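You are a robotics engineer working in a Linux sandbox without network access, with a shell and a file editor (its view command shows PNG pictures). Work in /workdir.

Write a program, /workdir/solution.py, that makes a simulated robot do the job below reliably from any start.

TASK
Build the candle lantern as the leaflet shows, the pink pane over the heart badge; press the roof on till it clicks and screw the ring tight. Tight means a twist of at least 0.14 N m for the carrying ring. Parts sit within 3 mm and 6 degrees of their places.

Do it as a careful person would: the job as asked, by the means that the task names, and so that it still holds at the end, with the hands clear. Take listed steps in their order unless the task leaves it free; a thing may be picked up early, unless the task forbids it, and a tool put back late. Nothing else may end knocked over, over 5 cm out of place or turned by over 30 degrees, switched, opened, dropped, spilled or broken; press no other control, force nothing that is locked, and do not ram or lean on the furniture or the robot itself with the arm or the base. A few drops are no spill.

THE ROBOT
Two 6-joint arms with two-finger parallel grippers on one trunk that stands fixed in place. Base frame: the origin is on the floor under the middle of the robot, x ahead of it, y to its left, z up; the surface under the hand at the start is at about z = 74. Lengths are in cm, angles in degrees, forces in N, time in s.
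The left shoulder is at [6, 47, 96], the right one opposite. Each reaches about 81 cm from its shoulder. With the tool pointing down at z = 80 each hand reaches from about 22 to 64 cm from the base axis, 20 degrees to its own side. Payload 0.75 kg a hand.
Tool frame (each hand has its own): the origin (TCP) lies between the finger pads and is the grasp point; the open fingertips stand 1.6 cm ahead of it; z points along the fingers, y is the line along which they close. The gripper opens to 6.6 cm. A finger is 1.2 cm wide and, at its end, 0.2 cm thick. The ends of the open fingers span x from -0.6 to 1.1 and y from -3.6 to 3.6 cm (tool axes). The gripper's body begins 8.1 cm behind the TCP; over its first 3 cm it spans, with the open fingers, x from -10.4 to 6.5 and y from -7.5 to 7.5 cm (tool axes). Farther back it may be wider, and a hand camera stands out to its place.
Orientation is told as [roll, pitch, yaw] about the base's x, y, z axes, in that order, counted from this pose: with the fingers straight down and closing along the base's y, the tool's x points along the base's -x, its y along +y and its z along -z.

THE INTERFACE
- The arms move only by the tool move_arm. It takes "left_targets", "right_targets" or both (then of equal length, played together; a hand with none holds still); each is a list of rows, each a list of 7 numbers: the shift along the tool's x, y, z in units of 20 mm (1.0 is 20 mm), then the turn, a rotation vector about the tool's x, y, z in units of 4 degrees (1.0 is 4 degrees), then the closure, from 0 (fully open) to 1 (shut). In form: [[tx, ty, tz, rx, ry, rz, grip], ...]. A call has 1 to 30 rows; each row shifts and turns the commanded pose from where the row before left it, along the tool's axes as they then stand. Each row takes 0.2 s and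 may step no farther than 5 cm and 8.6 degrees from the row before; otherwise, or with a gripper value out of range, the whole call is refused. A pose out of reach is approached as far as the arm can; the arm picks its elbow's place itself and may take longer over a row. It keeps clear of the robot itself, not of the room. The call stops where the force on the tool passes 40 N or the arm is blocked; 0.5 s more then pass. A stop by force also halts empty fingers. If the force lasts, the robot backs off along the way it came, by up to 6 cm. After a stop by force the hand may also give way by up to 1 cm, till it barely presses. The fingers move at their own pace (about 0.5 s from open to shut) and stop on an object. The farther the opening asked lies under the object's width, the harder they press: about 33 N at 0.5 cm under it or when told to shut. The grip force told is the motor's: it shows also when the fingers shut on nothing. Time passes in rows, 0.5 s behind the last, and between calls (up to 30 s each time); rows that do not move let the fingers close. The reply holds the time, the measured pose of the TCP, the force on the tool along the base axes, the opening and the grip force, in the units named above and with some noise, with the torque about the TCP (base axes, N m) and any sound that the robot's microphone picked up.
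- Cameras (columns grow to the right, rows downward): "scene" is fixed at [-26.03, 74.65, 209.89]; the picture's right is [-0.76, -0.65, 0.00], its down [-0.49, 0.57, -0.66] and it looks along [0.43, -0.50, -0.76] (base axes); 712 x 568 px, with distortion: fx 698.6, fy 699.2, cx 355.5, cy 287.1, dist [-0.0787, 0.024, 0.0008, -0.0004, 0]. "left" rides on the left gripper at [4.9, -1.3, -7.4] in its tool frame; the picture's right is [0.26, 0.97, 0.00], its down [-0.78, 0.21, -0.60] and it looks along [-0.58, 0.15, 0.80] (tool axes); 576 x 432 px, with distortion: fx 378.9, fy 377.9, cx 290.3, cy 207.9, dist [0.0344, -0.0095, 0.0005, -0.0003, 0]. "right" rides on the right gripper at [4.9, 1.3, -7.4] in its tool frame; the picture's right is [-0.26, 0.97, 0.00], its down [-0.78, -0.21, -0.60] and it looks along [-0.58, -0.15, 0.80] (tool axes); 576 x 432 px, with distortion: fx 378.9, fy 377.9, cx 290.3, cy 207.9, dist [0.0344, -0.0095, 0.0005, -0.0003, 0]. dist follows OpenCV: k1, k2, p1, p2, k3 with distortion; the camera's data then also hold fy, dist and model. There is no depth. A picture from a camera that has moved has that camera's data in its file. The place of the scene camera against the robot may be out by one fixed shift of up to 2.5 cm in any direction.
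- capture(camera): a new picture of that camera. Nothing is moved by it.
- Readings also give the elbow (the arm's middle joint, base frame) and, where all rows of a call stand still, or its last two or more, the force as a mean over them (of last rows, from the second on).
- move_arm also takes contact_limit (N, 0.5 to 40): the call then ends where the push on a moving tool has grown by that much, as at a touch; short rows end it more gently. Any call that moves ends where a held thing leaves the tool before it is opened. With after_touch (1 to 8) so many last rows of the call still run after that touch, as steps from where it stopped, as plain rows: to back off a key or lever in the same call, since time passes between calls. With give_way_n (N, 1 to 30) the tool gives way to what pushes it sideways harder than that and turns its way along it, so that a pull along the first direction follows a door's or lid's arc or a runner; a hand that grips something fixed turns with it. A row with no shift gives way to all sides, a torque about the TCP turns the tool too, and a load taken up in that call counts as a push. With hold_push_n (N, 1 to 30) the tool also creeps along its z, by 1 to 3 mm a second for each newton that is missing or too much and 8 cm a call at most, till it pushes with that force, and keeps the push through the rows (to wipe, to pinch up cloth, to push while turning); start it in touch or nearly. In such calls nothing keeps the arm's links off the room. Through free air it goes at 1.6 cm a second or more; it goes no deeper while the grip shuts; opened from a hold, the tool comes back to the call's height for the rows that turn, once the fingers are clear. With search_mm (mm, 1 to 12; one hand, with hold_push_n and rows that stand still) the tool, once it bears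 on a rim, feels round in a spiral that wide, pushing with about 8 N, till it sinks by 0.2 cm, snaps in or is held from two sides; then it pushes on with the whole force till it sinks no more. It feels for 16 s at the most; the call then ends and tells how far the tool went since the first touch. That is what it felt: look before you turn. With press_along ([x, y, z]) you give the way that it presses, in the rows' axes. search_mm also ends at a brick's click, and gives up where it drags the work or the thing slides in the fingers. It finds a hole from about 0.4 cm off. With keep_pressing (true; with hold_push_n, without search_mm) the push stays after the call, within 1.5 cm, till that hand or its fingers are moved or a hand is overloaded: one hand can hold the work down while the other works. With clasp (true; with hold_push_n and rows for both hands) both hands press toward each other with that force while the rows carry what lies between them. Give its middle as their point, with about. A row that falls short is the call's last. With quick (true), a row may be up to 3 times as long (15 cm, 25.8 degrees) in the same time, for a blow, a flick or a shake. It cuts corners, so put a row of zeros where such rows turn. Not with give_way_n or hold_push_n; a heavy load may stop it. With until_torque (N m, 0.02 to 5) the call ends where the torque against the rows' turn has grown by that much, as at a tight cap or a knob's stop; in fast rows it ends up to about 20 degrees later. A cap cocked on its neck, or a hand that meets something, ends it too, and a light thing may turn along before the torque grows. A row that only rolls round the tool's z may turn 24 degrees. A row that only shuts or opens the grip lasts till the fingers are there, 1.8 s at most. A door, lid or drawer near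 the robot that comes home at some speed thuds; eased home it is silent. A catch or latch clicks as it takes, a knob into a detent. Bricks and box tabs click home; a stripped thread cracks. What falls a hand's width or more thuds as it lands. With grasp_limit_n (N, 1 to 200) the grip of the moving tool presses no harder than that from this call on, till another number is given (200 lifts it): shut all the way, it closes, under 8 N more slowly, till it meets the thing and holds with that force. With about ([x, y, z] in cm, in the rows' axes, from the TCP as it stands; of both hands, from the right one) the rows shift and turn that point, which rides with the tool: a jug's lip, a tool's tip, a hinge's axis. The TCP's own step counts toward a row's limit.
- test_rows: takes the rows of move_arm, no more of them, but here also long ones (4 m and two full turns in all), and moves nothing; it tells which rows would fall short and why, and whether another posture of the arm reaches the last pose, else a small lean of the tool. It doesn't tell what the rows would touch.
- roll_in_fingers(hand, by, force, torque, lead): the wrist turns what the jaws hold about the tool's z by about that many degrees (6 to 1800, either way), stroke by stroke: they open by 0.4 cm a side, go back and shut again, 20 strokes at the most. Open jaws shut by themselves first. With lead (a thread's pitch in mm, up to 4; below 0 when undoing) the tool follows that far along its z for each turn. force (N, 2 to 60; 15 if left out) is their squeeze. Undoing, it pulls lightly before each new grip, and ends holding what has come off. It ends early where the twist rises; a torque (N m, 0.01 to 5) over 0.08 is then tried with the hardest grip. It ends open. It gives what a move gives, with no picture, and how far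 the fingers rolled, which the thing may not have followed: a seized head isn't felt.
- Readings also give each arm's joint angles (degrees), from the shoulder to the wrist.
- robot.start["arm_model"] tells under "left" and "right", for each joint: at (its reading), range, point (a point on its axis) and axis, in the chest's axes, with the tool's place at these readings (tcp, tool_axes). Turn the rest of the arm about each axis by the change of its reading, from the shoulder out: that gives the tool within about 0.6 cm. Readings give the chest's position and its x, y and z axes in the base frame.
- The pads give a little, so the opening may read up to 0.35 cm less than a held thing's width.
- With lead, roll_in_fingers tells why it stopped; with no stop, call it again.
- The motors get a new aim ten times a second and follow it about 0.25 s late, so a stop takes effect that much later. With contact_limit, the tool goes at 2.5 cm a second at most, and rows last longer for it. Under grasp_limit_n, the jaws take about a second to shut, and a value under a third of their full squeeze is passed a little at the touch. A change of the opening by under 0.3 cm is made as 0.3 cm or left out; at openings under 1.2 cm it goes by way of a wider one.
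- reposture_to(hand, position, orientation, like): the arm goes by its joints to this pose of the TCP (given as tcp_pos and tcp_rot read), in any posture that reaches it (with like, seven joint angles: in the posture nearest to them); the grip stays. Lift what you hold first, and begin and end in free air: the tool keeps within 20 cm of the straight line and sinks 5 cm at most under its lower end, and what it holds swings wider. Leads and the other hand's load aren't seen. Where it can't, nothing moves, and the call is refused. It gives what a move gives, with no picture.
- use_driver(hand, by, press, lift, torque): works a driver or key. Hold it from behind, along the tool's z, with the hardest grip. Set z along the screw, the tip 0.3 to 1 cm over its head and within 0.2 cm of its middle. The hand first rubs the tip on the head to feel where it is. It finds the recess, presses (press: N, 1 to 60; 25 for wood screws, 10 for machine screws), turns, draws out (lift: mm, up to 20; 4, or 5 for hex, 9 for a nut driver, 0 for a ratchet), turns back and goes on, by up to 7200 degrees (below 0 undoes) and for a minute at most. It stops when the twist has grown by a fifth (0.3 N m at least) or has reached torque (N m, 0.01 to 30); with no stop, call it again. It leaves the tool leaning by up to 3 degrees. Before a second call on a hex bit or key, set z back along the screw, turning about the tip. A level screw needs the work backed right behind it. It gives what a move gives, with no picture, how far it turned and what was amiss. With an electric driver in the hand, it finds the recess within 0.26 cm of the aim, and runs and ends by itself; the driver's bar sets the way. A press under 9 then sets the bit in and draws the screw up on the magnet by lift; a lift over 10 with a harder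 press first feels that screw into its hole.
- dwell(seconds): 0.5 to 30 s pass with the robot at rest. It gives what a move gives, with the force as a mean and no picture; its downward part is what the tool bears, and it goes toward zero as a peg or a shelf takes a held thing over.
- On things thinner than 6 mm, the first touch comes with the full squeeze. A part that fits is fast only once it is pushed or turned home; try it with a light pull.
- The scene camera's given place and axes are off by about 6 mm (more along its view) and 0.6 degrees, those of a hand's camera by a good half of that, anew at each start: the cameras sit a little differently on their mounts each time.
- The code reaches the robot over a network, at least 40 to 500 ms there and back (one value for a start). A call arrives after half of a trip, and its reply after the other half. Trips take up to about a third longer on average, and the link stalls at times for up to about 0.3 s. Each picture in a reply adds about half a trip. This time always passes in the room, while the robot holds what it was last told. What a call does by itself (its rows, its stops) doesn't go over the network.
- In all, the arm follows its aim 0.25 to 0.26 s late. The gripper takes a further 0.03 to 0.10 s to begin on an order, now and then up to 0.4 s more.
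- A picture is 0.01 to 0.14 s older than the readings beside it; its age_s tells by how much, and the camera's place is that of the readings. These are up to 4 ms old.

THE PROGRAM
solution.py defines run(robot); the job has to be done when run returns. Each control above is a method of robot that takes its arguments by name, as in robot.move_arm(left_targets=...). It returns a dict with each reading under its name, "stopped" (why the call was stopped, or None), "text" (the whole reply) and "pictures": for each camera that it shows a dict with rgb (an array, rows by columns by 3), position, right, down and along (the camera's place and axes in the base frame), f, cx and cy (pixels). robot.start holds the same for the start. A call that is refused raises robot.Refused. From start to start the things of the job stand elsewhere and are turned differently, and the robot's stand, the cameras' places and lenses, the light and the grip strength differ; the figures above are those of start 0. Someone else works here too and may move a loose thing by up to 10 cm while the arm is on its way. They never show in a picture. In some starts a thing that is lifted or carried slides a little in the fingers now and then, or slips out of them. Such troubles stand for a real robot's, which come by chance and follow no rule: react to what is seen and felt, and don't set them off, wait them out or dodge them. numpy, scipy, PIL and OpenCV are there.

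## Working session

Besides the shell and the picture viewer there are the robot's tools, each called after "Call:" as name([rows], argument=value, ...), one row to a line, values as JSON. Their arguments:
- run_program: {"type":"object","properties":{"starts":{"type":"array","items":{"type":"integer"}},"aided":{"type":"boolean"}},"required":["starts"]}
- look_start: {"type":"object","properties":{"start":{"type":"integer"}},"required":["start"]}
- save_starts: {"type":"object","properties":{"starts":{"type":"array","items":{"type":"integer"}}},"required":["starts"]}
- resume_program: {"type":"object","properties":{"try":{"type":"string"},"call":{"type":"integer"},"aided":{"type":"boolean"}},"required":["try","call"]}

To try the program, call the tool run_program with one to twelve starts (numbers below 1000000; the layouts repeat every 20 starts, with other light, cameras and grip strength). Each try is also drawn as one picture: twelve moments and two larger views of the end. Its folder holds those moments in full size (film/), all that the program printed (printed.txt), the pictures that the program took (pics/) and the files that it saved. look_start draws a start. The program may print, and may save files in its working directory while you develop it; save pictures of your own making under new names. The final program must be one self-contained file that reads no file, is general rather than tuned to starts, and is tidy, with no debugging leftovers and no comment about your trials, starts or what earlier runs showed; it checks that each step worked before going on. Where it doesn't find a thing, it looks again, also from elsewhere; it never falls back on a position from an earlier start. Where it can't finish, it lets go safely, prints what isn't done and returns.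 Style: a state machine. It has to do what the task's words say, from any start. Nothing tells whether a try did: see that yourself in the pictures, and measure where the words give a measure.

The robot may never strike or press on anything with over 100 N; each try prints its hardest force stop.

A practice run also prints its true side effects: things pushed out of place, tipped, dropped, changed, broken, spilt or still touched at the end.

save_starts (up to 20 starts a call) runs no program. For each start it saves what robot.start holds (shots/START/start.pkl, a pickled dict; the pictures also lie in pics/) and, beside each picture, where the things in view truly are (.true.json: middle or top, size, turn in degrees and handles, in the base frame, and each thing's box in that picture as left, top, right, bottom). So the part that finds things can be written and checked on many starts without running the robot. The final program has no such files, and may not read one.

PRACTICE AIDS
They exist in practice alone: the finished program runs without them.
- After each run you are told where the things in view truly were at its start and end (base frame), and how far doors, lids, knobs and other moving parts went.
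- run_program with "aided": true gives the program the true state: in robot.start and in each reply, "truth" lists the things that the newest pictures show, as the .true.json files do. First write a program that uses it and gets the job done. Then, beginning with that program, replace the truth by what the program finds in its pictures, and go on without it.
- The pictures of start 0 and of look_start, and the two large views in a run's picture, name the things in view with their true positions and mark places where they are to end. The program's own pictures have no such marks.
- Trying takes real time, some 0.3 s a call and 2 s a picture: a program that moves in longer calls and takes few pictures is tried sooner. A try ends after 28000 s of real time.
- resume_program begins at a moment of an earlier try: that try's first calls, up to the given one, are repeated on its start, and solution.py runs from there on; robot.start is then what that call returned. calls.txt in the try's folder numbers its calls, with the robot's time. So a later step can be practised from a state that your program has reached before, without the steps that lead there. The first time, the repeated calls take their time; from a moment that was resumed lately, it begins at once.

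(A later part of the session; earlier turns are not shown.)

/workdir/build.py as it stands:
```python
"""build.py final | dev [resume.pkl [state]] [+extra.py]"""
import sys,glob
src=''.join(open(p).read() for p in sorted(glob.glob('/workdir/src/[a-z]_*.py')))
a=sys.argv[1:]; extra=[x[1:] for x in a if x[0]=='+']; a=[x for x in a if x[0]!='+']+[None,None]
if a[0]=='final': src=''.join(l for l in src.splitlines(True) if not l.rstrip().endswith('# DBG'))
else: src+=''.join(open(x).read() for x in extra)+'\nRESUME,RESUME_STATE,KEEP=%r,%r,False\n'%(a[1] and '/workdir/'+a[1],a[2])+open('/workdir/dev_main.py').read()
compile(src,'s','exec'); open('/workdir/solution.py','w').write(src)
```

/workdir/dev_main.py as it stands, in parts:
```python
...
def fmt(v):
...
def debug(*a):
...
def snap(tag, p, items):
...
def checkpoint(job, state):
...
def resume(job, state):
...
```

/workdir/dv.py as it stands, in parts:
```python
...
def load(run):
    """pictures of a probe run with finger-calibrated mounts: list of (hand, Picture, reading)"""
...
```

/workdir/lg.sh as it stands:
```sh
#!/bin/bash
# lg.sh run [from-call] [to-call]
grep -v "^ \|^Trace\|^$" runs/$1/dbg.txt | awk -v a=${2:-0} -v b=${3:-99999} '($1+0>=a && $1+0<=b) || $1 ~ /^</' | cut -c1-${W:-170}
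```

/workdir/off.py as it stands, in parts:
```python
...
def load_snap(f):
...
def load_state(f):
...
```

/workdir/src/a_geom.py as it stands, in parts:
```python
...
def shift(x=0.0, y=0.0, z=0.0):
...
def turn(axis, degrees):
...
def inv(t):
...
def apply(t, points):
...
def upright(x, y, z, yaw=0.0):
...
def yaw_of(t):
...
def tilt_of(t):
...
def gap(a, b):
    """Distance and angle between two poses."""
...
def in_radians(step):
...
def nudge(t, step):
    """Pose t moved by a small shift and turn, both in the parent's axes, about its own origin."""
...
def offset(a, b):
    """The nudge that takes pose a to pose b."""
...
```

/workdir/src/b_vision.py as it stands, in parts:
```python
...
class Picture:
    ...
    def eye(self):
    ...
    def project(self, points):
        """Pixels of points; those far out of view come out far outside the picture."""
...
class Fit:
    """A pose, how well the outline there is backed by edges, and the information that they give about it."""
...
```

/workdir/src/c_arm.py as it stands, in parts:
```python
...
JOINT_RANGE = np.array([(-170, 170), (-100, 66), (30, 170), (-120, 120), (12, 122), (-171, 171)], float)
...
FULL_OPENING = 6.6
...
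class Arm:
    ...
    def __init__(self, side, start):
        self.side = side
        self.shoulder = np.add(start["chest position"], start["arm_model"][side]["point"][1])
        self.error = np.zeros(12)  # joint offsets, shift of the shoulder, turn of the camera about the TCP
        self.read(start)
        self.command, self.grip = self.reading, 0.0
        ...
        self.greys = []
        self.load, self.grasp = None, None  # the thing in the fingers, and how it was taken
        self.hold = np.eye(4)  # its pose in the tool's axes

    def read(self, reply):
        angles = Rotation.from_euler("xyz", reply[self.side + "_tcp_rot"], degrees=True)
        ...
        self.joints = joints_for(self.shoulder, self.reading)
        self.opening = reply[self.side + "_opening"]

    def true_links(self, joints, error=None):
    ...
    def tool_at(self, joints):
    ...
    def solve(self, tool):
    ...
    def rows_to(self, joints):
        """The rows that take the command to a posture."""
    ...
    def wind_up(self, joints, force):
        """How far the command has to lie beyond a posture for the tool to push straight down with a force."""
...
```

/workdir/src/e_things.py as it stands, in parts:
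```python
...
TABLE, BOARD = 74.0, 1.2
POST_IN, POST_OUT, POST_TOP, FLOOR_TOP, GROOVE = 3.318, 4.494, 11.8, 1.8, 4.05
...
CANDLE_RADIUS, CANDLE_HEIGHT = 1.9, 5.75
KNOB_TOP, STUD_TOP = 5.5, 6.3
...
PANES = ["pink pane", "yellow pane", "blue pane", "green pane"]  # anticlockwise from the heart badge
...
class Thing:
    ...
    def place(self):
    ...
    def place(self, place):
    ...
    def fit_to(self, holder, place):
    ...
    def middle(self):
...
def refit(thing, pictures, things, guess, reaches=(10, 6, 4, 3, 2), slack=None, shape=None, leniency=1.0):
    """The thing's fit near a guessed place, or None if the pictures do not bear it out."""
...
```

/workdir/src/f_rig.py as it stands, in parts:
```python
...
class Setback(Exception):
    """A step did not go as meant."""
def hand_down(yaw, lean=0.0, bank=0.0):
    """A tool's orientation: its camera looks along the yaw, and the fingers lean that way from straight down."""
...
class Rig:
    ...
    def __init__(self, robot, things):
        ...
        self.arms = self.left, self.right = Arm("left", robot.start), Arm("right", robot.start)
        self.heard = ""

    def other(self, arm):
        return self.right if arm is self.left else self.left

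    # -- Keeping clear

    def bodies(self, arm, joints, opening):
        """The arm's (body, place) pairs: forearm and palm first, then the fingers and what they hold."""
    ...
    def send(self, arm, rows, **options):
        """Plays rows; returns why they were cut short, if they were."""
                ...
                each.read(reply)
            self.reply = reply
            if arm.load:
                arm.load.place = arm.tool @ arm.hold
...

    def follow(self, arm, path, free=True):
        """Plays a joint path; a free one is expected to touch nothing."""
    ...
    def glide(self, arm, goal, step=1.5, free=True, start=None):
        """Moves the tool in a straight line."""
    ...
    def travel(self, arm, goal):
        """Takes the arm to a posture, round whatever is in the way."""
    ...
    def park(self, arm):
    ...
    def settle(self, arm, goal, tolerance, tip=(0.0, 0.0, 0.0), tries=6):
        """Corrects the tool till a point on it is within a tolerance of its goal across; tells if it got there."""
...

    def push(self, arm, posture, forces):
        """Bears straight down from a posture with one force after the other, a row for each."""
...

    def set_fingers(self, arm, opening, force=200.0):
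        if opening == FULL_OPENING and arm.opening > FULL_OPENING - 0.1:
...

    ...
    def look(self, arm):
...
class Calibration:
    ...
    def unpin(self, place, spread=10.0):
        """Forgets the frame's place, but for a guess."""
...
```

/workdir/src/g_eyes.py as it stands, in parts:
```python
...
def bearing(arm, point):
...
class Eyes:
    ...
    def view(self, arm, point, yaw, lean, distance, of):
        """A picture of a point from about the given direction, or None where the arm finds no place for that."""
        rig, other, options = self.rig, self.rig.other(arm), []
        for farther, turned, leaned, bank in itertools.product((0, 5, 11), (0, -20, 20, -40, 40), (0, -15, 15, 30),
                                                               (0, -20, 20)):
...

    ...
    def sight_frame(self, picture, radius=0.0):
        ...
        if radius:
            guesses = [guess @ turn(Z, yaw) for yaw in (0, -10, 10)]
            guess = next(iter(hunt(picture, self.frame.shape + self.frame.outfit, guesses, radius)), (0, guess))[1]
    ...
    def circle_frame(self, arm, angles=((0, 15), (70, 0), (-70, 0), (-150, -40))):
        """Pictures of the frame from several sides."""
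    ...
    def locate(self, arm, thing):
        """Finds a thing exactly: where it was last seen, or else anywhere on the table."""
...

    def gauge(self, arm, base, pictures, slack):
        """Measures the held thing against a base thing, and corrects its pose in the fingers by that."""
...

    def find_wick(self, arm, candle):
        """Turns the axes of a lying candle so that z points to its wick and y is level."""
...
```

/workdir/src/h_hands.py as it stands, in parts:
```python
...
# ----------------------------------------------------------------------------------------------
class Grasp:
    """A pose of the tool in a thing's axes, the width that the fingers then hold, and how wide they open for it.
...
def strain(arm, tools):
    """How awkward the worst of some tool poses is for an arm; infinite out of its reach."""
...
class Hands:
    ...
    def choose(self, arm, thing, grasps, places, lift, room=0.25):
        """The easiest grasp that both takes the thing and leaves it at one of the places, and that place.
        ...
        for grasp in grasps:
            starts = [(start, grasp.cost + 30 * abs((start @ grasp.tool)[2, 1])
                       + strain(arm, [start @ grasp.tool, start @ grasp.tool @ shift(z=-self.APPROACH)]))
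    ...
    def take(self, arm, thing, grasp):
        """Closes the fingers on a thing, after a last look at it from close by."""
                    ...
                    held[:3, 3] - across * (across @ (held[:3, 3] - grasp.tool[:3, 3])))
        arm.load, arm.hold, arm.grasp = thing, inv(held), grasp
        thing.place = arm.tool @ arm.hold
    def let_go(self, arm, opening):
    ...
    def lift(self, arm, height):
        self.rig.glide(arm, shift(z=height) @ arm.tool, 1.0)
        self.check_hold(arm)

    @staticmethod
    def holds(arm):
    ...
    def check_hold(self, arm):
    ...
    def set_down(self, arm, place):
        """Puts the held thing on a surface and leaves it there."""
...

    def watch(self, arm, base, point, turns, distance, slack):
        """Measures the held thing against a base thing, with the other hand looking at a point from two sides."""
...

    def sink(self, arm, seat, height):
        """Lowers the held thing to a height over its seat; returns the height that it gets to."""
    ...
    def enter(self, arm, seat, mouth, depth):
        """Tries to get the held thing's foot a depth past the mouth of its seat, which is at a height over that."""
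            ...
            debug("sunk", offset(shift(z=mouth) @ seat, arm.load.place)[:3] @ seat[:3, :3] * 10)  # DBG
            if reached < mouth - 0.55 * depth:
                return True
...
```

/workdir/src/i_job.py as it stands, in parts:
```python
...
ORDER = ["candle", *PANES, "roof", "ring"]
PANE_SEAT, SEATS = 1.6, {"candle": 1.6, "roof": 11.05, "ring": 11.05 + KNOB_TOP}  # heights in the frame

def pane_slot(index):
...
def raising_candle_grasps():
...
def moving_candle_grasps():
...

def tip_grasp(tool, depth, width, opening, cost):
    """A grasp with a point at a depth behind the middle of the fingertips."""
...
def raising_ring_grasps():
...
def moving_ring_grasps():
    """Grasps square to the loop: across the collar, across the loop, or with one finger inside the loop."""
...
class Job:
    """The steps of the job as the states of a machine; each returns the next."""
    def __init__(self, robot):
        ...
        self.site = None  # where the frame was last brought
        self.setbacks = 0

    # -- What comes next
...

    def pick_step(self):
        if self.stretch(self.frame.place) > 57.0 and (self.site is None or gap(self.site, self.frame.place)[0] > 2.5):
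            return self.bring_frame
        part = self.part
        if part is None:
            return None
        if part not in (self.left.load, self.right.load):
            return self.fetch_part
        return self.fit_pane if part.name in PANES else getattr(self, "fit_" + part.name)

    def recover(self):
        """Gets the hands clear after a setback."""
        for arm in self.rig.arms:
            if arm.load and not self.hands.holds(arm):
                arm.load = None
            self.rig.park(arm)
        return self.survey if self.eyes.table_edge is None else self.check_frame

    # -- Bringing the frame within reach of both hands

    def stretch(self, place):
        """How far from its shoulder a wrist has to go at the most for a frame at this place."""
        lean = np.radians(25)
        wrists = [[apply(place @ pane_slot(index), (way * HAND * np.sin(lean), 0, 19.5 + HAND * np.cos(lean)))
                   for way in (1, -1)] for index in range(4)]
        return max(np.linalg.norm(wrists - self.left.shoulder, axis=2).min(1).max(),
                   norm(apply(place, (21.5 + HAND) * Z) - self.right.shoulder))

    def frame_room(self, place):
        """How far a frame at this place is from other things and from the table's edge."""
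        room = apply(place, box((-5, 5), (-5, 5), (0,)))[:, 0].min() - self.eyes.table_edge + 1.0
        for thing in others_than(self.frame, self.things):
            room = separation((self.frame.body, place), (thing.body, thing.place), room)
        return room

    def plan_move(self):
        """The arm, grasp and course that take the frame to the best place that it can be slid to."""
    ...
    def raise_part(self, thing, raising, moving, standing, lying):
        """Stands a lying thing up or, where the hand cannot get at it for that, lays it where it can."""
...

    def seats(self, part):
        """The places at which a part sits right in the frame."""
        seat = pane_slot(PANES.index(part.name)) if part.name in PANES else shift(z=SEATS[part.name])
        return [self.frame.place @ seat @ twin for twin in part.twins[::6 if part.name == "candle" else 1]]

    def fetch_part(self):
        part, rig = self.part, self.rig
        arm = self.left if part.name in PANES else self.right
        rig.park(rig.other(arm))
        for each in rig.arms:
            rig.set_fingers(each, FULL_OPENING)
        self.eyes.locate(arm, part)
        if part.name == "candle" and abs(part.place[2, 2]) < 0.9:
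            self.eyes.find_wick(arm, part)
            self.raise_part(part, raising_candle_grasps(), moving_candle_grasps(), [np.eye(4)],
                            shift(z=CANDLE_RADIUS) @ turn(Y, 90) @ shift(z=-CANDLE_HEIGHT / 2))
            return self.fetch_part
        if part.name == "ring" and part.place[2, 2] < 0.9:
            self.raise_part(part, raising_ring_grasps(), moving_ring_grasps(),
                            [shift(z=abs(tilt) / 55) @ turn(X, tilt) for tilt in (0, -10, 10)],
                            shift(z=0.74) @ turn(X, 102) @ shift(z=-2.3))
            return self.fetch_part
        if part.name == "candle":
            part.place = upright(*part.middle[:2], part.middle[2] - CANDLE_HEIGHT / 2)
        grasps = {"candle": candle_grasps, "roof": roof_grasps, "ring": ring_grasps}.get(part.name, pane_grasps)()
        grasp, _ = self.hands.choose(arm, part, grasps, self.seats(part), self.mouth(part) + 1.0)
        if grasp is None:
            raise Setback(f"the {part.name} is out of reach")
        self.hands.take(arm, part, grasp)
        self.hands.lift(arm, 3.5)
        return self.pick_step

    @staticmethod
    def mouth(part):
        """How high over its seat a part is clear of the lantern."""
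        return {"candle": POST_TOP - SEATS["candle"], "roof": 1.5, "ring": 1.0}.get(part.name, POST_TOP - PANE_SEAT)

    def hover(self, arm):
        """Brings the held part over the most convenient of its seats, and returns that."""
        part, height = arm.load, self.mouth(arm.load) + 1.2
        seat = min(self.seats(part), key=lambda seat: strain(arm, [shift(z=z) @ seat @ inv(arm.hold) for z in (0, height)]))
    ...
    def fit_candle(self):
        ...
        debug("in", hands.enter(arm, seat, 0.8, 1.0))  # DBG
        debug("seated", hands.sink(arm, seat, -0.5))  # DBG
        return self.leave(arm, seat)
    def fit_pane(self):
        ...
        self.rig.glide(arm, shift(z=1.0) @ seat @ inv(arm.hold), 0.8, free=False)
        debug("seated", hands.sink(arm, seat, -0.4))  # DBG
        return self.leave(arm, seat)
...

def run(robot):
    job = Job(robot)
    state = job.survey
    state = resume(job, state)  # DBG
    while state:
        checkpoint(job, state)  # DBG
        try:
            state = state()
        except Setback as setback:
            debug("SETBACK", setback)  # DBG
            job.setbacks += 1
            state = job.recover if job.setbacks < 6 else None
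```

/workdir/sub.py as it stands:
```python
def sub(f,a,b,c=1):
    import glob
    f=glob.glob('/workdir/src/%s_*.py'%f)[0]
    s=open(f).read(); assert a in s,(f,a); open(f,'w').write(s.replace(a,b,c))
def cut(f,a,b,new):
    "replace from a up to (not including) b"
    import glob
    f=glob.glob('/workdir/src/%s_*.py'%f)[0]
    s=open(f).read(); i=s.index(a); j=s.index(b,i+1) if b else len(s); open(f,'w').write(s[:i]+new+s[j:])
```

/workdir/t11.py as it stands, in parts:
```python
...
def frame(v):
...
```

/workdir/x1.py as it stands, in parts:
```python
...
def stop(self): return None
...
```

```bash
cd /workdir
python - <<'E'
from sub import *
# --- rig
cut('f','    def push(self','    def set_fingers','''    def push(self, arm, posture, forces, rolls=0.0, **options):
        """Bears straight down from a posture, with a row for each force and roll of the tool."""
        rows = []
        for force, roll in np.broadcast(forces, rolls):
            rolled = posture + (0, 0, 0, 0, 0, roll)
            rows += arm.rows_to(rolled + arm.bias + arm.wind_up(rolled, force))
        return self.send(arm, rows, **options)

''')
sub('f','''        self.heard = ""

''','''        self.heard = ""
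        self.setbacks, self.dice = 0, np.random.default_rng(0)

    def vary(self, step):
        """A random change that grows with each setback, so that a step is not tried the same way again."""
        return self.dice.uniform(-step, step) * min(self.setbacks, 3)

''')
sub('f','            self.reply = reply\n','            self.reply = reply  # DBG\n')
sub('c','''        self.opening = reply[self.side + "_opening"]
''','''        self.opening, self.twist = reply[self.side + "_opening"], reply[self.side + "_torque"][2]
''')
sub('c','''        self.load, self.grasp = None, None  # the thing in the fingers, and how it was taken''','''        self.load, self.grasp, self.origin = None, None, None  # the thing in the fingers, how and where it was taken''')
# --- eyes
sub('g','''        rig, other, options = self.rig, self.rig.other(arm), []
''','''        rig, other, options, yaw = self.rig, self.rig.other(arm), [], yaw + self.rig.vary(8.0)
''')
sub('g','for yaw in (0, -10, 10)]','for yaw in range(-40, 41, 10)]')
cut('g','    def gauge','    def find_wick','''    def gauge(self, thing, base, pictures, slack):
        """The nudge from where a thing is thought to be to where it is seen against a base thing, or None."""
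        expected, base_slack = thing.place, np.array([0.25, 0.25, 0.15, 0.4, 0.4, 1.0])
        axes, lever = np.kron(np.eye(2), expected[:3, :3]), np.eye(6)
        lever[:3, 3:] = np.cross(expected[:3, 3] - base.place[:3, 3], np.eye(3))
        information = axes @ np.diag(in_radians(np.array(slack, float)) ** -2) @ axes.T
        pull, anchored, seen = np.zeros(6), 0, 0
        for picture in pictures:
            own = picture.arm.load is thing
            anchor = refit(base, [picture], self.things, base.place, (10, 6, 4, 3, 2), base_slack)
            if anchor is None and not own:
                debug("gauge no base")  # DBG
                snap("nobase", picture, [(base, base.place), (thing, expected)])  # DBG
                continue
            anchored += not own
            anchor = anchor or Fit(base.place, 0.0, 0, np.zeros((6, 6)))
            to_view = anchor.place @ inv(base.place)
            fit = refit(thing, [picture], self.things, to_view @ expected, (12, 8, 5, 3, 2), slack)
            debug("gauge", picture.arm.side, anchor.matched, anchor.support, offset(base.place, anchor.place) * [10, 10, 10, 57, 57, 57], fit and (fit.matched, fit.support, offset(expected, inv(to_view) @ fit.place) * [10, 10, 10, 57, 57, 57]))  # DBG
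            snap("gauge", picture, [(base, anchor.place), (thing, fit.place if fit else to_view @ expected)])  # DBG
            if fit:
                doubt = lever @ np.linalg.inv(anchor.information / 4 + np.diag(in_radians(base_slack) ** -2)) @ lever.T
                weight = fit.information / 4 @ np.linalg.inv(np.eye(6) + doubt @ fit.information / 4)
                information, seen = information + weight, seen + 1
                pull += weight @ offset(expected, inv(to_view) @ fit.place)
        if not anchored:
            raise Setback(f"the {base.name} is not where it was")
        if seen: debug("gauged", np.linalg.solve(information, pull) * [10, 10, 10, 57, 57, 57], np.sqrt(np.diag(np.linalg.inv(information))) * [10, 10, 10, 57, 57, 57])  # DBG
        return np.linalg.solve(information, pull) if seen else None

    def two_views(self, arm, point, turns, distance, base, lean=25):
        """Pictures of a point on a base thing, from directions that are turned away from the robot's stand."""
        side = np.sign(arm.shoulder[1])
        views = [self.view(arm, point, bearing(arm, point) - side * turned, lean, distance, base) for turned in turns]
        return [picture for picture in views if picture]

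    def sits(self, part, base):
        """Whether a part that was let go is seen at its place; if it is seen a little off, that place is kept."""
        point = apply(part.place, (0, 0, 2 * part.body.half[2] - 2.0))
        for arm in [arm for arm in self.rig.arms[::-1 if part.name in PANES else 1] if not arm.load]:
            self.rig.set_fingers(arm, FULL_OPENING)
            pictures = self.two_views(arm, point, (20, -35), 26, base, 10 if part.name == "candle" else 25)
            step = self.gauge(part, base, pictures, (0.5, 0.5, 0.8, 4.0, 4.0, 4.0)) if pictures else None
            miss = step is not None and gap(part.place @ shift(*part.body.middle),
                                            nudge(part.place, step) @ shift(*part.body.middle))
            debug("sits", part.name, arm.side, miss)  # DBG
            if miss and miss[0] < 0.3 and miss[1] < 5.0:
                return True
            self.rig.park(arm)
        return False

''')
# --- hands
sub('h','''grasp.cost + 30 * abs((start @ grasp.tool)[2, 1])''','''grasp.cost + self.rig.vary(4.0) + 30 * abs((start @ grasp.tool)[2, 1])''')
sub('h','arm.load, arm.hold, arm.grasp = thing, inv(held), grasp','arm.load, arm.hold, arm.grasp, arm.origin = thing, inv(held), grasp, fit.place')
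cut('h','    def watch(self','    def sink','''    def watch(self, arm, base, point, distance, slack):
        """Corrects the held thing's pose in the fingers, with the other hand looking at a point of a base thing."""
        thing = arm.load
        pictures = self.eyes.two_views(self.rig.other(arm), point, (-38, 22), distance, base)
        if thing.name not in PANES:
            pictures.append(self.rig.look(arm))
        self.check_hold(arm)
        step = self.eyes.gauge(thing, base, pictures, slack)
        if step is None:
            raise Setback(f"the {thing.name} is not seen in the fingers")
        thing.place = nudge(thing.place, step)
        arm.hold = inv(arm.tool) @ thing.place

''')
sub('h','''            if reached < mouth - 0.55 * depth:''','''            self.check_hold(arm)
            if reached < mouth - 0.55 * depth:''')
open('/workdir/src/h_hands.py','a').write('''
    def press_home(self, arm):
        """Presses the held thing down harder and harder till it clicks; tells if it did."""
        posture, pushed, self.rig.heard = arm.joints, 0.0, ""
        for force in (14.0, 21.0, 26.0, 30.0, 34.0, 37.0):
            stopped, pushed = self.rig.push(arm, posture, np.linspace(pushed, force, 6)), force
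            debug("push", force, self.rig.reply["right_contact_force"], arm.tool[:3, 3] - arm.tool_at(posture)[:3, 3])  # DBG
            if stopped or self.rig.heard:
                break
        if not stopped:
            self.rig.push(arm, posture, np.linspace(pushed, 0.0, 4))
        return bool(self.rig.heard)

    def stroke(self, arm, ring, may_tighten):
        """Gives the ring in the fingers half a turn and lets it go; tells if it came to a stop.

        The hand bears down all the while, which keeps the lantern from tipping or turning along.
        """
        rig, start, posture = self.rig, arm.tool, arm.joints
        sweep, stuck = min(180.0, JOINT_RANGE[5, 1] - 6.0 - posture[5]), False
        while not stuck and arm.joints[5] - posture[5] < sweep - 9.0:
            done = arm.joints[5] - posture[5]
            rig.push(arm, posture, (3.0, 6.0, 9.0), done + 3.0)
            stopped = arm.twist < RUNNING_TWIST and rig.push(
                arm, posture, 9.0, np.linspace(done + 6.0, sweep, int((sweep - done) / 6.0)), until_torque=0.12)
            debug("stroke", arm.joints[5] - posture[5], arm.twist, arm.opening, (arm.tool[:3, 3] - start[:3, 3]) * 10)  # DBG
            if stopped or arm.twist > RUNNING_TWIST:
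                stuck = self.tighten(arm, TIGHT_TWIST if may_tighten else RUNNING_TWIST + 0.05)
        motion = arm.tool @ inv(start)
        axis = ring.place[:2, 3] + motion[:2, 3] + (motion[:2, :2] - np.eye(2)) @ start[:2, 3]
        if abs(yaw_of(motion)) > 120.0:
            axis = np.linalg.solve(np.eye(2) - motion[:2, :2], motion[:2, 3])
        ring.place = upright(*axis, ring.place[2, 3], yaw_of(ring.place) + yaw_of(motion))
        rig.push(arm, arm.joints, (6.0, 3.0, 0.0))
        rig.set_fingers(arm, 5.4)
        return stuck

    def tighten(self, arm, twist):
        """Turns on degree by degree; tells if the twist rose to the given one and did not stay that of a free thread."""
        posture, twists = arm.joints, []
        self.rig.push(arm, posture, (9.0, 13.0, 16.0))
        while len(twists) < (14 if max(twists, default=0.0) > RUNNING_TWIST else 5):
            self.rig.push(arm, posture, 16.0, len(twists) + 1.0)
            twists.append(arm.twist)
            debug("tighten", arm.twist, arm.joints[5] - posture[5], arm.opening)  # DBG
            if arm.twist > twist:
                return True
        return np.mean(twists[-5:]) > 0.3
''')
sub('h','''class Grasp:''','''RUNNING_TWIST, TIGHT_TWIST = 0.22, 0.42  # N m as read, which includes about 0.1 of friction in wrist and thread


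class Grasp:''')
# --- job
sub('i','''        self.setbacks = 0
''','')
sub('i','''def tip_grasp(''','''def screwing_grasp():
    """The fingers flat on both faces of the loop, with their tips in its hole."""
    return Grasp(shift(z=3.6) @ hand_down(0), 0.4, 5.4)


def tip_grasp(''')
cut('i','    def pick_step','    # -- Bringing','''    def pick_step(self):
        part = self.part
        if part is None:
            return self.finish
        if self.stretch(self.frame.place) > 57.0 and (self.site is None or gap(self.site, self.frame.place)[0] > 2.5):
            return self.bring_frame
        if part not in (self.left.load, self.right.load):
            return self.fetch_part
        return self.fit_pane if part.name in PANES else getattr(self, "fit_" + part.name)

    def recover(self):
        """Gets the hands clear after a setback."""
        for arm in self.rig.arms:
            if arm.load and not self.hands.holds(arm):
                arm.load = None
            if not arm.load and arm.opening < 2.0:
                self.rig.set_fingers(arm, 2.0)
            self.rig.park(arm)
        return self.survey if self.eyes.table_edge is None else self.check_frame

    def finish(self):
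        """Puts back what a hand still holds, takes both hands away and tells what is not done."""
        for arm in self.rig.arms:
            try:
                if arm.load and self.hands.holds(arm):
                    self.hands.set_down(arm, arm.origin)
                arm.load = None
                self.rig.park(arm)
                self.rig.set_fingers(arm, FULL_OPENING)
            except Setback as setback:
                print(f"The {arm.side} hand is not clear: {setback}.")
        missing = [name for name in ORDER if self.things[name].holder is None]
        print(f"Not done: the {', the '.join(missing)}." if missing else "The lantern is built.")
        return None

''')
cut('i','    def seats(self','def run(robot)','''    def seats(self, part):
        """The places at which a part sits right in the frame."""
        if part.name == "ring":
            return [self.things["roof"].place @ upright(0, 0, KNOB_TOP, yaw) for yaw in range(0, 360, 15)]
        seat = pane_slot(PANES.index(part.name)) if part.name in PANES else shift(z=SEATS[part.name])
        return [self.frame.place @ seat @ twin for twin in part.twins[::6 if part.name == "candle" else 1]]

    def fetch_part(self):
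        part, rig = self.part, self.rig
        arm = self.left if part.name in PANES else self.right
        rig.park(rig.other(arm))
        for each in rig.arms:
            rig.set_fingers(each, FULL_OPENING)
        self.eyes.locate(arm, part)
        if part.name == "candle" and abs(part.place[2, 2]) < 0.9:
            self.eyes.find_wick(arm, part)
            self.raise_part(part, raising_candle_grasps(), moving_candle_grasps(), [np.eye(4)],
                            shift(z=CANDLE_RADIUS) @ turn(Y, 90) @ shift(z=-CANDLE_HEIGHT / 2))
            return self.fetch_part
        if part.name == "ring" and part.place[2, 2] < 0.9:
            self.raise_part(part, raising_ring_grasps(), moving_ring_grasps(),
                            [shift(z=abs(tilt) / 55) @ turn(X, tilt) for tilt in (0, -10, 10)],
                            shift(z=0.74) @ turn(X, 102) @ shift(z=-2.3))
            return self.fetch_part
        if part.name == "candle":
            part.place = upright(*part.middle[:2], part.middle[2] - CANDLE_HEIGHT / 2)
        grasps = {"candle": candle_grasps, "roof": roof_grasps, "ring": ring_grasps}.get(part.name, pane_grasps)()
        grasp, _ = self.hands.choose(arm, part, grasps, self.seats(part), self.mouth(part) + 1.0)
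        if grasp is None:
            raise Setback(f"the {part.name} is out of reach")
        self.hands.take(arm, part, grasp)
        self.hands.lift(arm, 3.5)
        return self.pick_step

    @staticmethod
    def mouth(part):
        """How high over its seat a part is clear of the lantern."""
        return {"candle": POST_TOP - SEATS["candle"], "roof": 1.5, "ring": 0.8}.get(part.name, POST_TOP - PANE_SEAT)

    def hover(self, arm, roll=None):
        """Brings the held part over the most convenient of its seats, or the one nearest a roll of the tool."""
        height = self.mouth(arm.load) + 1.2

        def cost(seat):
            tool = seat @ inv(arm.hold)
            return strain(arm, [tool, shift(z=height) @ tool]) if roll is None else abs(arm.solve(tool)[5] - roll)

        seat = min(self.seats(arm.load), key=cost)
        self.rig.travel(arm, arm.solve(shift(z=height) @ seat @ inv(arm.hold)))
        self.hands.check_hold(arm)
        return seat

    def insert(self, arm, seat, mouth, depth, watch):
        """Gets the held part past the mouth of its seat, measuring it anew whenever it fails to."""
        for _ in range(3):
            if self.hands.enter(arm, seat, mouth, depth):
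                return
            watch()
        raise Setback(f"the {arm.load.name} does not go into its place")

    def leave(self, arm, seat):
        part = arm.load
        self.hands.let_go(arm, arm.grasp.opening)
        self.rig.park(arm)
        part.place = seat
        return self.check_part

    def check_part(self):
        part = self.part
        debug("SITS", part.name, self.eyes.sits(part, self.things["roof"] if part.name == "ring" else self.frame))  # DBG
        part.fit_to(self.frame, part.place)
        self.rig.setbacks = 0
        return self.pick_step

    def fit_candle(self):
        arm, hands = self.right, self.hands
        seat, slack = self.hover(arm), (0.4, 0.4, 0.5, 3.0, 3.0, 1.0)
        hands.watch(arm, self.frame, apply(seat, 8.0 * Z), 28, slack)
        self.rig.glide(arm, shift(z=self.mouth(arm.load)) @ seat @ inv(arm.hold))
        self.rig.glide(arm, shift(z=2.2) @ seat @ inv(arm.hold), 1.0)
        self.insert(arm, seat, 1.0, 1.1, lambda: hands.watch(arm, self.frame, apply(seat, 3.0 * Z), 28, slack))
        debug("seated", hands.sink(arm, seat, -0.5))  # DBG
        return self.leave(arm, seat)

    def fit_pane(self):
        arm, hands = self.left, self.hands
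        seat = self.hover(arm)
        watch = functools.partial(hands.watch, arm, self.frame, apply(seat, 9.0 * Z), 28, (0.4, 0.2, 0.4, 1.0, 4.0, 1.0))
        watch()
        self.insert(arm, seat, self.mouth(arm.load), 0.8, watch)
        self.rig.glide(arm, shift(z=1.0) @ seat @ inv(arm.hold), 0.8, free=False)
        debug("seated", hands.sink(arm, seat, -0.4))  # DBG
        return self.leave(arm, seat)

    def fit_roof(self):
        arm, hands = self.right, self.hands
        seat = self.hover(arm)
        watch = functools.partial(hands.watch, arm, self.frame, apply(seat, -Z), 28, (0.4, 0.4, 0.4, 4.0, 4.0, 4.0))
        watch()
        self.insert(arm, seat, 0.75, 0.8, watch)
        if not hands.press_home(arm):
            hands.lift(arm, 2.5)
            raise Setback("the roof does not click")
        return self.leave(arm, seat)

    def fit_ring(self):
        arm, hands, ring = self.right, self.hands, self.part
        seat = self.hover(arm, -130.0)
        watch = functools.partial(hands.watch, arm, self.things["roof"], seat[:3, 3], 22, (0.4, 0.3, 0.4, 5.0, 5.0, 5.0))
        watch()
        self.insert(arm, seat, 0.8, 0.65, watch)
        self.rig.park(self.left)
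        arm.load, ring.place = None, seat
        hands.stroke(arm, ring, False)
        return self.screw_ring

    def screw_ring(self):
        arm, rig, ring, grasp = self.right, self.rig, self.part, screwing_grasp()
        for _ in range(14):
            goal = min((ring.place @ twin @ grasp.tool for twin in ring.twins),
                       key=lambda tool: abs(arm.solve(tool)[5] + 75.0))
            rig.follow(arm, arm.sweep(arm.joints, arm.solve(goal)))
            rig.settle(arm, goal, 0.07, tries=3)
            rig.set_fingers(arm, 0.0)
            debug("regrasp", arm.joints[5], arm.opening)  # DBG
            if not 0.08 < arm.opening < 0.8:
                self.hands.let_go(arm, grasp.opening)
                raise Setback("the fingers missed the ring")
            if self.hands.stroke(arm, ring, True):
                break
        else:
            raise Setback("the ring does not get tight")
        self.hands.let_go(arm, grasp.opening)
        rig.park(arm)
        self.eyes.calibration.unpin(upright(*ring.place[:2, 3], TABLE, yaw_of(self.frame.place)), 1.0)
        self.eyes.circle_frame(self.left, ((0, 15), (50, 15)))
        ring.place = self.things["roof"].place @ upright(0, 0, KNOB_TOP, yaw_of(ring.place) - yaw_of(self.things["roof"].place))
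        return self.check_part


''')
cut('i','def run(robot)',None,'''def run(robot):
    job = Job(robot)
    state = job.survey
    state = resume(job, state)  # DBG
    while state:
        checkpoint(job, state)  # DBG
        try:
            state = state()
        except Setback as setback:
            print(f"Setback: {setback}.")
            debug("SETBACK", setback)  # DBG
            job.rig.setbacks += 1
            state = job.recover if job.rig.setbacks < 6 else job.finish
''')
sub('i',''', "ring": 11.05 + KNOB_TOP}''','}')
sub('i','''debug("seated", hands.sink(arm, seat, -0.5))  # DBG''','''reached = hands.sink(arm, seat, -0.5)
        debug("seated", reached)  # DBG''')
sub('i','''debug("seated", hands.sink(arm, seat, -0.4))  # DBG''','''reached = hands.sink(arm, seat, -0.4)
        debug("seated", reached)  # DBG''')
E
python build.py dev runs/018_start0/state_334.pkl
```

```text
(no output)
```

Call:
resume_program(try="018_start0", call=334)

```text
start 0: the program ran to its end; ended at 957 s after 105 calls; force stops 0; side effects: none; picture: runs/021_start0/film.png
truly, at the start (base frame, cm): lantern frame middle [36.9, 5.3, 79.9], turned -138.0 degrees; cream lantern candle middle [30.0, -27.0, 78.1], turned -127.0 degrees; pink pane middle [45.1, 24.0, 80.3], turned -76.0 degrees; yellow pane middle [35.4, 21.6, 80.3], turned -76.0 degrees; blue pane middle [50.0, 25.2, 80.3], turned -76.0 degrees; green pane middle [40.3, 22.8, 80.3], turned -76.0 degrees; lantern roof middle [47.1, -24.9, 78.1], turned -158.0 degrees; carrying ring middle [41.0, -12.3, 75.9], turned 157.0 degrees; roof board middle [38.1, -17.2, 75.0], turned -71.0 degrees; pane board middle [42.7, 23.4, 75.5], turned -76.0 degrees
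truly, at the end (base frame, cm): lantern frame middle [28.2, -1.6, 79.9], turned -138.0 degrees; pink pane middle [25.6, 1.3, 80.6], turned -138.0 degrees; lantern roof middle [28.3, -1.7, 88.3], turned -138.0 degrees; carrying ring middle [28.3, -1.7, 92.9], turned -96.0 degrees; pane board middle [42.6, 23.4, 75.5], turned -76.0 degrees; roof board middle [38.1, -17.2, 75.0], turned -71.0 degrees
The lantern is built.
calls 439 t 957
```

```bash
cd /workdir && W=150 ./lg.sh 021_start0 | head -90; grep -A12 Trace runs/021_start0/dbg.txt | tail -8
```

```text
334 0s == STATE fit_ring
344 726s gauge left 165 0.78 [-2.6 1.4 0.7 -0.2 -0.4 0.6] (38 1.00 [2.6 1.8 0.7 -0.8 -4.3 -1.1])
344 726s gauge left 135 0.79 [-1.6 2.7 0.1 -0.2 0.1 0.3] None
344 726s gauge right 128 0.83 [-1.1 0.4 0.3 -0.0 -0.1 0.2] (165 0.67 [-1.6 2.4 -3.0 0.7 -0.7 -2.3])
344 726s gauged [-0.1 2.2 -0.7 0.2 0.2 -2.1] [0.5 0.6 0.6 0.8 0.5 0.7]
347 731s hover [0.3 0.3 0.8]
348 733s sunk [0.7 1.7 -5.1]
351 744s stroke 179.54 0.05 3.25 [5.5 -4.7 -3.9]
353 747s == STATE screw_ring
358 756s regrasp -37.67 0.50
360 766s stroke 179.58 0.09 0.50 [-5.1 8.2 0.5]
364 777s regrasp -38.99 0.17
366 784s stroke 178.99 0.12 0.17 [1.1 -2.1 -0.6]
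373 800s regrasp -39.17 0.43
375 808s stroke 179.23 0.07 0.42 [0.3 -0.1 -0.6]
381 821s regrasp -40.23 0.15
383 829s stroke 179.28 0.14 0.15 [4.0 -4.3 0.2]
388 841s regrasp -40.88 0.20
390 849s stroke 179.51 0.12 0.20 [-0.1 -0.4 -0.8]
396 862s regrasp -41.04 0.20
398 870s stroke 179.64 0.11 0.20 [0.8 0.5 -1.1]
405 885s regrasp -41.15 0.29
407 893s stroke 179.18 0.22 0.27 [7.0 -7.0 0.8]
412 905s regrasp -41.36 0.49
414 909s REPLY move_arm stopped in row 6 (right hand): the torque grew by the amount asked; the commanded pose is now the measured one {}
414 909s stroke 25.90 -0.04 0.50 [-1.3 0.3 0.0]
416 911s tighten 0.23 0.23 0.50
417 912s tighten 0.37 0.96 0.50
418 913s tighten 0.47 1.73 0.50
425 926s sight left (206 0.66) 11.29 True
427 929s sight left (261 0.74) 6.57 True
428 934s == STATE check_part
432 942s gauge left 106 0.81 [-0.3 1.9 -0.3 -0.1 -0.0 -0.0] (40 0.61 [0.4 -1.0 -2.8 -0.4 0.3 7.3])
432 942s gauge left 113 0.90 [-0.9 0.9 -0.1 -0.2 -0.1 0.3] (93 0.82 [8.4 -3.8 -8.9 0.9 -0.0 6.6])
432 942s gauged [1.3 -1.0 -2.8 0.1 -0.7 6.1] [1.1 1.5 1.0 2.5 1.5 1.7]
432 942s sits ring left (0.32 6.19)
438 953s gauge right 153 0.92 [0.6 -0.8 0.0 0.2 -0.2 -0.0] (60 0.66 [1.1 0.9 -1.8 -0.1 0.3 4.6])
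438 953s gauge right 117 0.91 [0.9 0.2 0.3 0.2 -0.0 -0.1] (91 0.84 [5.0 2.2 -5.1 0.7 -0.9 4.5])
438 953s gauged [1.0 0.6 -1.7 0.4 -0.5 3.5] [1.3 1.4 1.2 2.0 1.4 1.4]
438 953s sits ring right (0.19 3.57)
438 953s SITS ring True
438 953s == STATE finish
```

```bash
cd /workdir && cat > p3.py <<'E'
from off import *
job=load_state('runs/021_start0/state_353.pkl'); arm=job.right
L=pickle.load(open('runs/021_start0/log.pkl','rb'))
out=[]
for n,name,k,r in L:
    if 348<=n<=392 and 'right_targets' in k:
        arm.read(r); out.append('%d(%d) %s q5 %.0f t%.1f o%.1f'%(n,len(k['right_targets']),fmt((arm.tool[:3,3]-[29,-1,94])*10),arm.joints[5],180-tilt_of(arm.tool),arm.opening))
print(' | '.join(out))
ims=[]
for f in ('s344a_gauge','s344b_gauge','s344c_gauge','s432a_gauge','s432b_gauge','s438b_gauge'):
    p,th,it=load_snap(f'runs/021_start0/{f}.pkl'); u=p.project(apply(it['ring'],(0,0,1.5))); im=cv2.imread(f'runs/021_start0/{f}.jpg')[::-1,::-1]
    s=330 if f=='s344c_gauge' else 130
    ims.append(cv2.resize(cv2.getRectSubPix(np.ascontiguousarray(im),(2*s,2*s),tuple(float(v) for v in u*1.5))[::-1,::-1],(480,480),interpolation=cv2.INTER_CUBIC))
cv2.imwrite('v/a.png',np.vstack([np.hstack(ims[:3]),np.hstack(ims[3:])]))
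E
python p3.py
```

```text
348(6) [-4.1 -0.4 1.8] q5 -129 t0.4 o3.3 | 350(3) [-4.5 -1.2 -0.3] q5 -126 t0.5 o3.3 | 351(30) [1.4 -5.3 -1.9] q5 51 t1.0 o3.2 | 352(3) [0.9 -6.5 -2.0] q5 51 t1.3 o3.2 | 353(2) [1.0 -6.5 -2.0] q5 51 t1.4 o5.5 | 354(16) [3.0 -14.9 3.5] q5 -38 t0.3 o5.5 | 355(4) [2.0 -13.7 2.4] q5 -38 t0.4 o5.5 | 356(4) [2.6 -12.9 2.2] q5 -38 t0.0 o5.5 | 357(4) [3.4 -13.8 2.6] q5 -38 t0.4 o5.5 | 358(2) [1.3 -13.6 2.5] q5 -38 t0.5 o0.5 | 359(3) [1.2 -13.8 2.5] q5 -35 t0.5 o0.5 | 360(30) [-3.8 -5.4 3.0] q5 142 t0.7 o0.5 | 361(3) [-2.8 -5.1 3.0] q5 142 t0.9 o0.5 | 362(2) [-2.7 -4.8 2.6] q5 142 t1.1 o5.4 | 363(29) [2.8 -7.2 2.5] q5 -38 t0.2 o5.4 | 364(2) [0.3 -5.8 3.2] q5 -39 t0.2 o0.2 | 365(3) [0.3 -6.0 3.1] q5 -37 t0.1 o0.2 | 366(30) [1.4 -7.9 2.6] q5 140 t0.2 o0.2 | 367(3) [1.1 -8.1 2.5] q5 140 t0.3 o0.2 | 368(2) [1.5 -7.6 2.5] q5 140 t0.2 o5.4 | 369(29) [-2.2 -9.3 -0.7] q5 -40 t0.4 o5.4 | 370(4) [-1.7 -6.8 3.5] q5 -39 t0.3 o5.4 | 371(4) [-1.8 -7.4 3.1] q5 -39 t0.2 o5.4 | 372(4) [-2.3 -8.5 0.4] q5 -39 t0.1 o5.4 | 373(2) [-0.5 -7.9 0.6] q5 -39 t0.3 o0.4 | 374(3) [-0.0 -7.8 0.5] q5 -37 t0.4 o0.4 | 375(30) [-0.2 -8.0 -0.0] q5 140 t0.3 o0.4 | 376(3) [-0.3 -8.0 -0.0] q5 140 t0.3 o0.4 | 377(2) [-0.1 -6.6 -0.2] q5 140 t0.7 o5.4 | 378(29) [2.8 -3.4 3.2] q5 -40 t0.3 o5.4 | 379(4) [1.1 -6.1 -1.5] q5 -40 t0.5 o5.4 | 380(4) [1.2 -3.5 2.3] q5 -40 t0.2 o5.4 | 381(2) [0.5 -2.8 1.9] q5 -40 t0.1 o0.1 | 382(3) [0.4 -3.1 1.8] q5 -38 t0.1 o0.1 | 383(30) [4.5 -7.2 2.1] q5 139 t0.5 o0.1 | 384(3) [3.9 -7.5 1.7] q5 139 t0.6 o0.1 | 385(2) [5.1 -6.2 1.9] q5 139 t0.4 o5.4 | 386(29) [3.1 -7.3 2.5] q5 -41 t0.1 o5.4 | 387(4) [1.9 -8.0 2.5] q5 -41 t0.3 o5.4 | 388(2) [0.4 -7.2 3.0] q5 -41 t0.2 o0.2 | 389(3) [0.2 -7.1 2.9] q5 -38 t0.1 o0.2 | 390(30) [0.3 -7.5 2.2] q5 139 t0.3 o0.2 | 391(3) [0.2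 -7.5 2.2] q5 139 t0.2 o0.2 | 392(2) [0.2 -7.6 2.3] q5 139 t0.2 o5.4
```

```bash
cd /workdir && ls && wc -l src/*.py && cat build.py
```

```text
build.py
cal.pkl
dev.py
dev_main.py
ds.py
dv.py
lg.sh
mont.py
o0.txt
o1.txt
off.py
old
p1.py
p2.py
p3.py
pics
probe3.py
probe4.py
runs
shots
solution.py
src
start0
sub.py
t1.txt
t11.py
t12.py
v
x1.py
   110 src/a_geom.py
   352 src/b_vision.py
   148 src/c_arm.py
    65 src/d_bodies.py
   223 src/e_things.py
   270 src/f_rig.py
   268 src/g_eyes.py
   212 src/h_hands.py
   396 src/i_job.py
    42 src/probe_base.py
  2086 total
"""build.py final | dev [resume.pkl [state]] [+extra.py]"""
import sys,glob
src=''.join(open(p).read() for p in sorted(glob.glob('/workdir/src/[a-z]_*.py')))
a=sys.argv[1:]; extra=[x[1:] for x in a if x[0]=='+']; a=[x for x in a if x[0]!='+']+[None,None]
if a[0]=='final': src=''.join(l for l in src.splitlines(True) if not l.rstrip().endswith('# DBG'))
else: src+=''.join(open(x).read() for x in extra)+'\nRESUME,RESUME_STATE,KEEP=%r,%r,False\n'%(a[1] and '/workdir/'+a[1],a[2])+open('/workdir/dev_main.py').read()
compile(src,'s','exec'); open('/workdir/solution.py','w').write(src)
```

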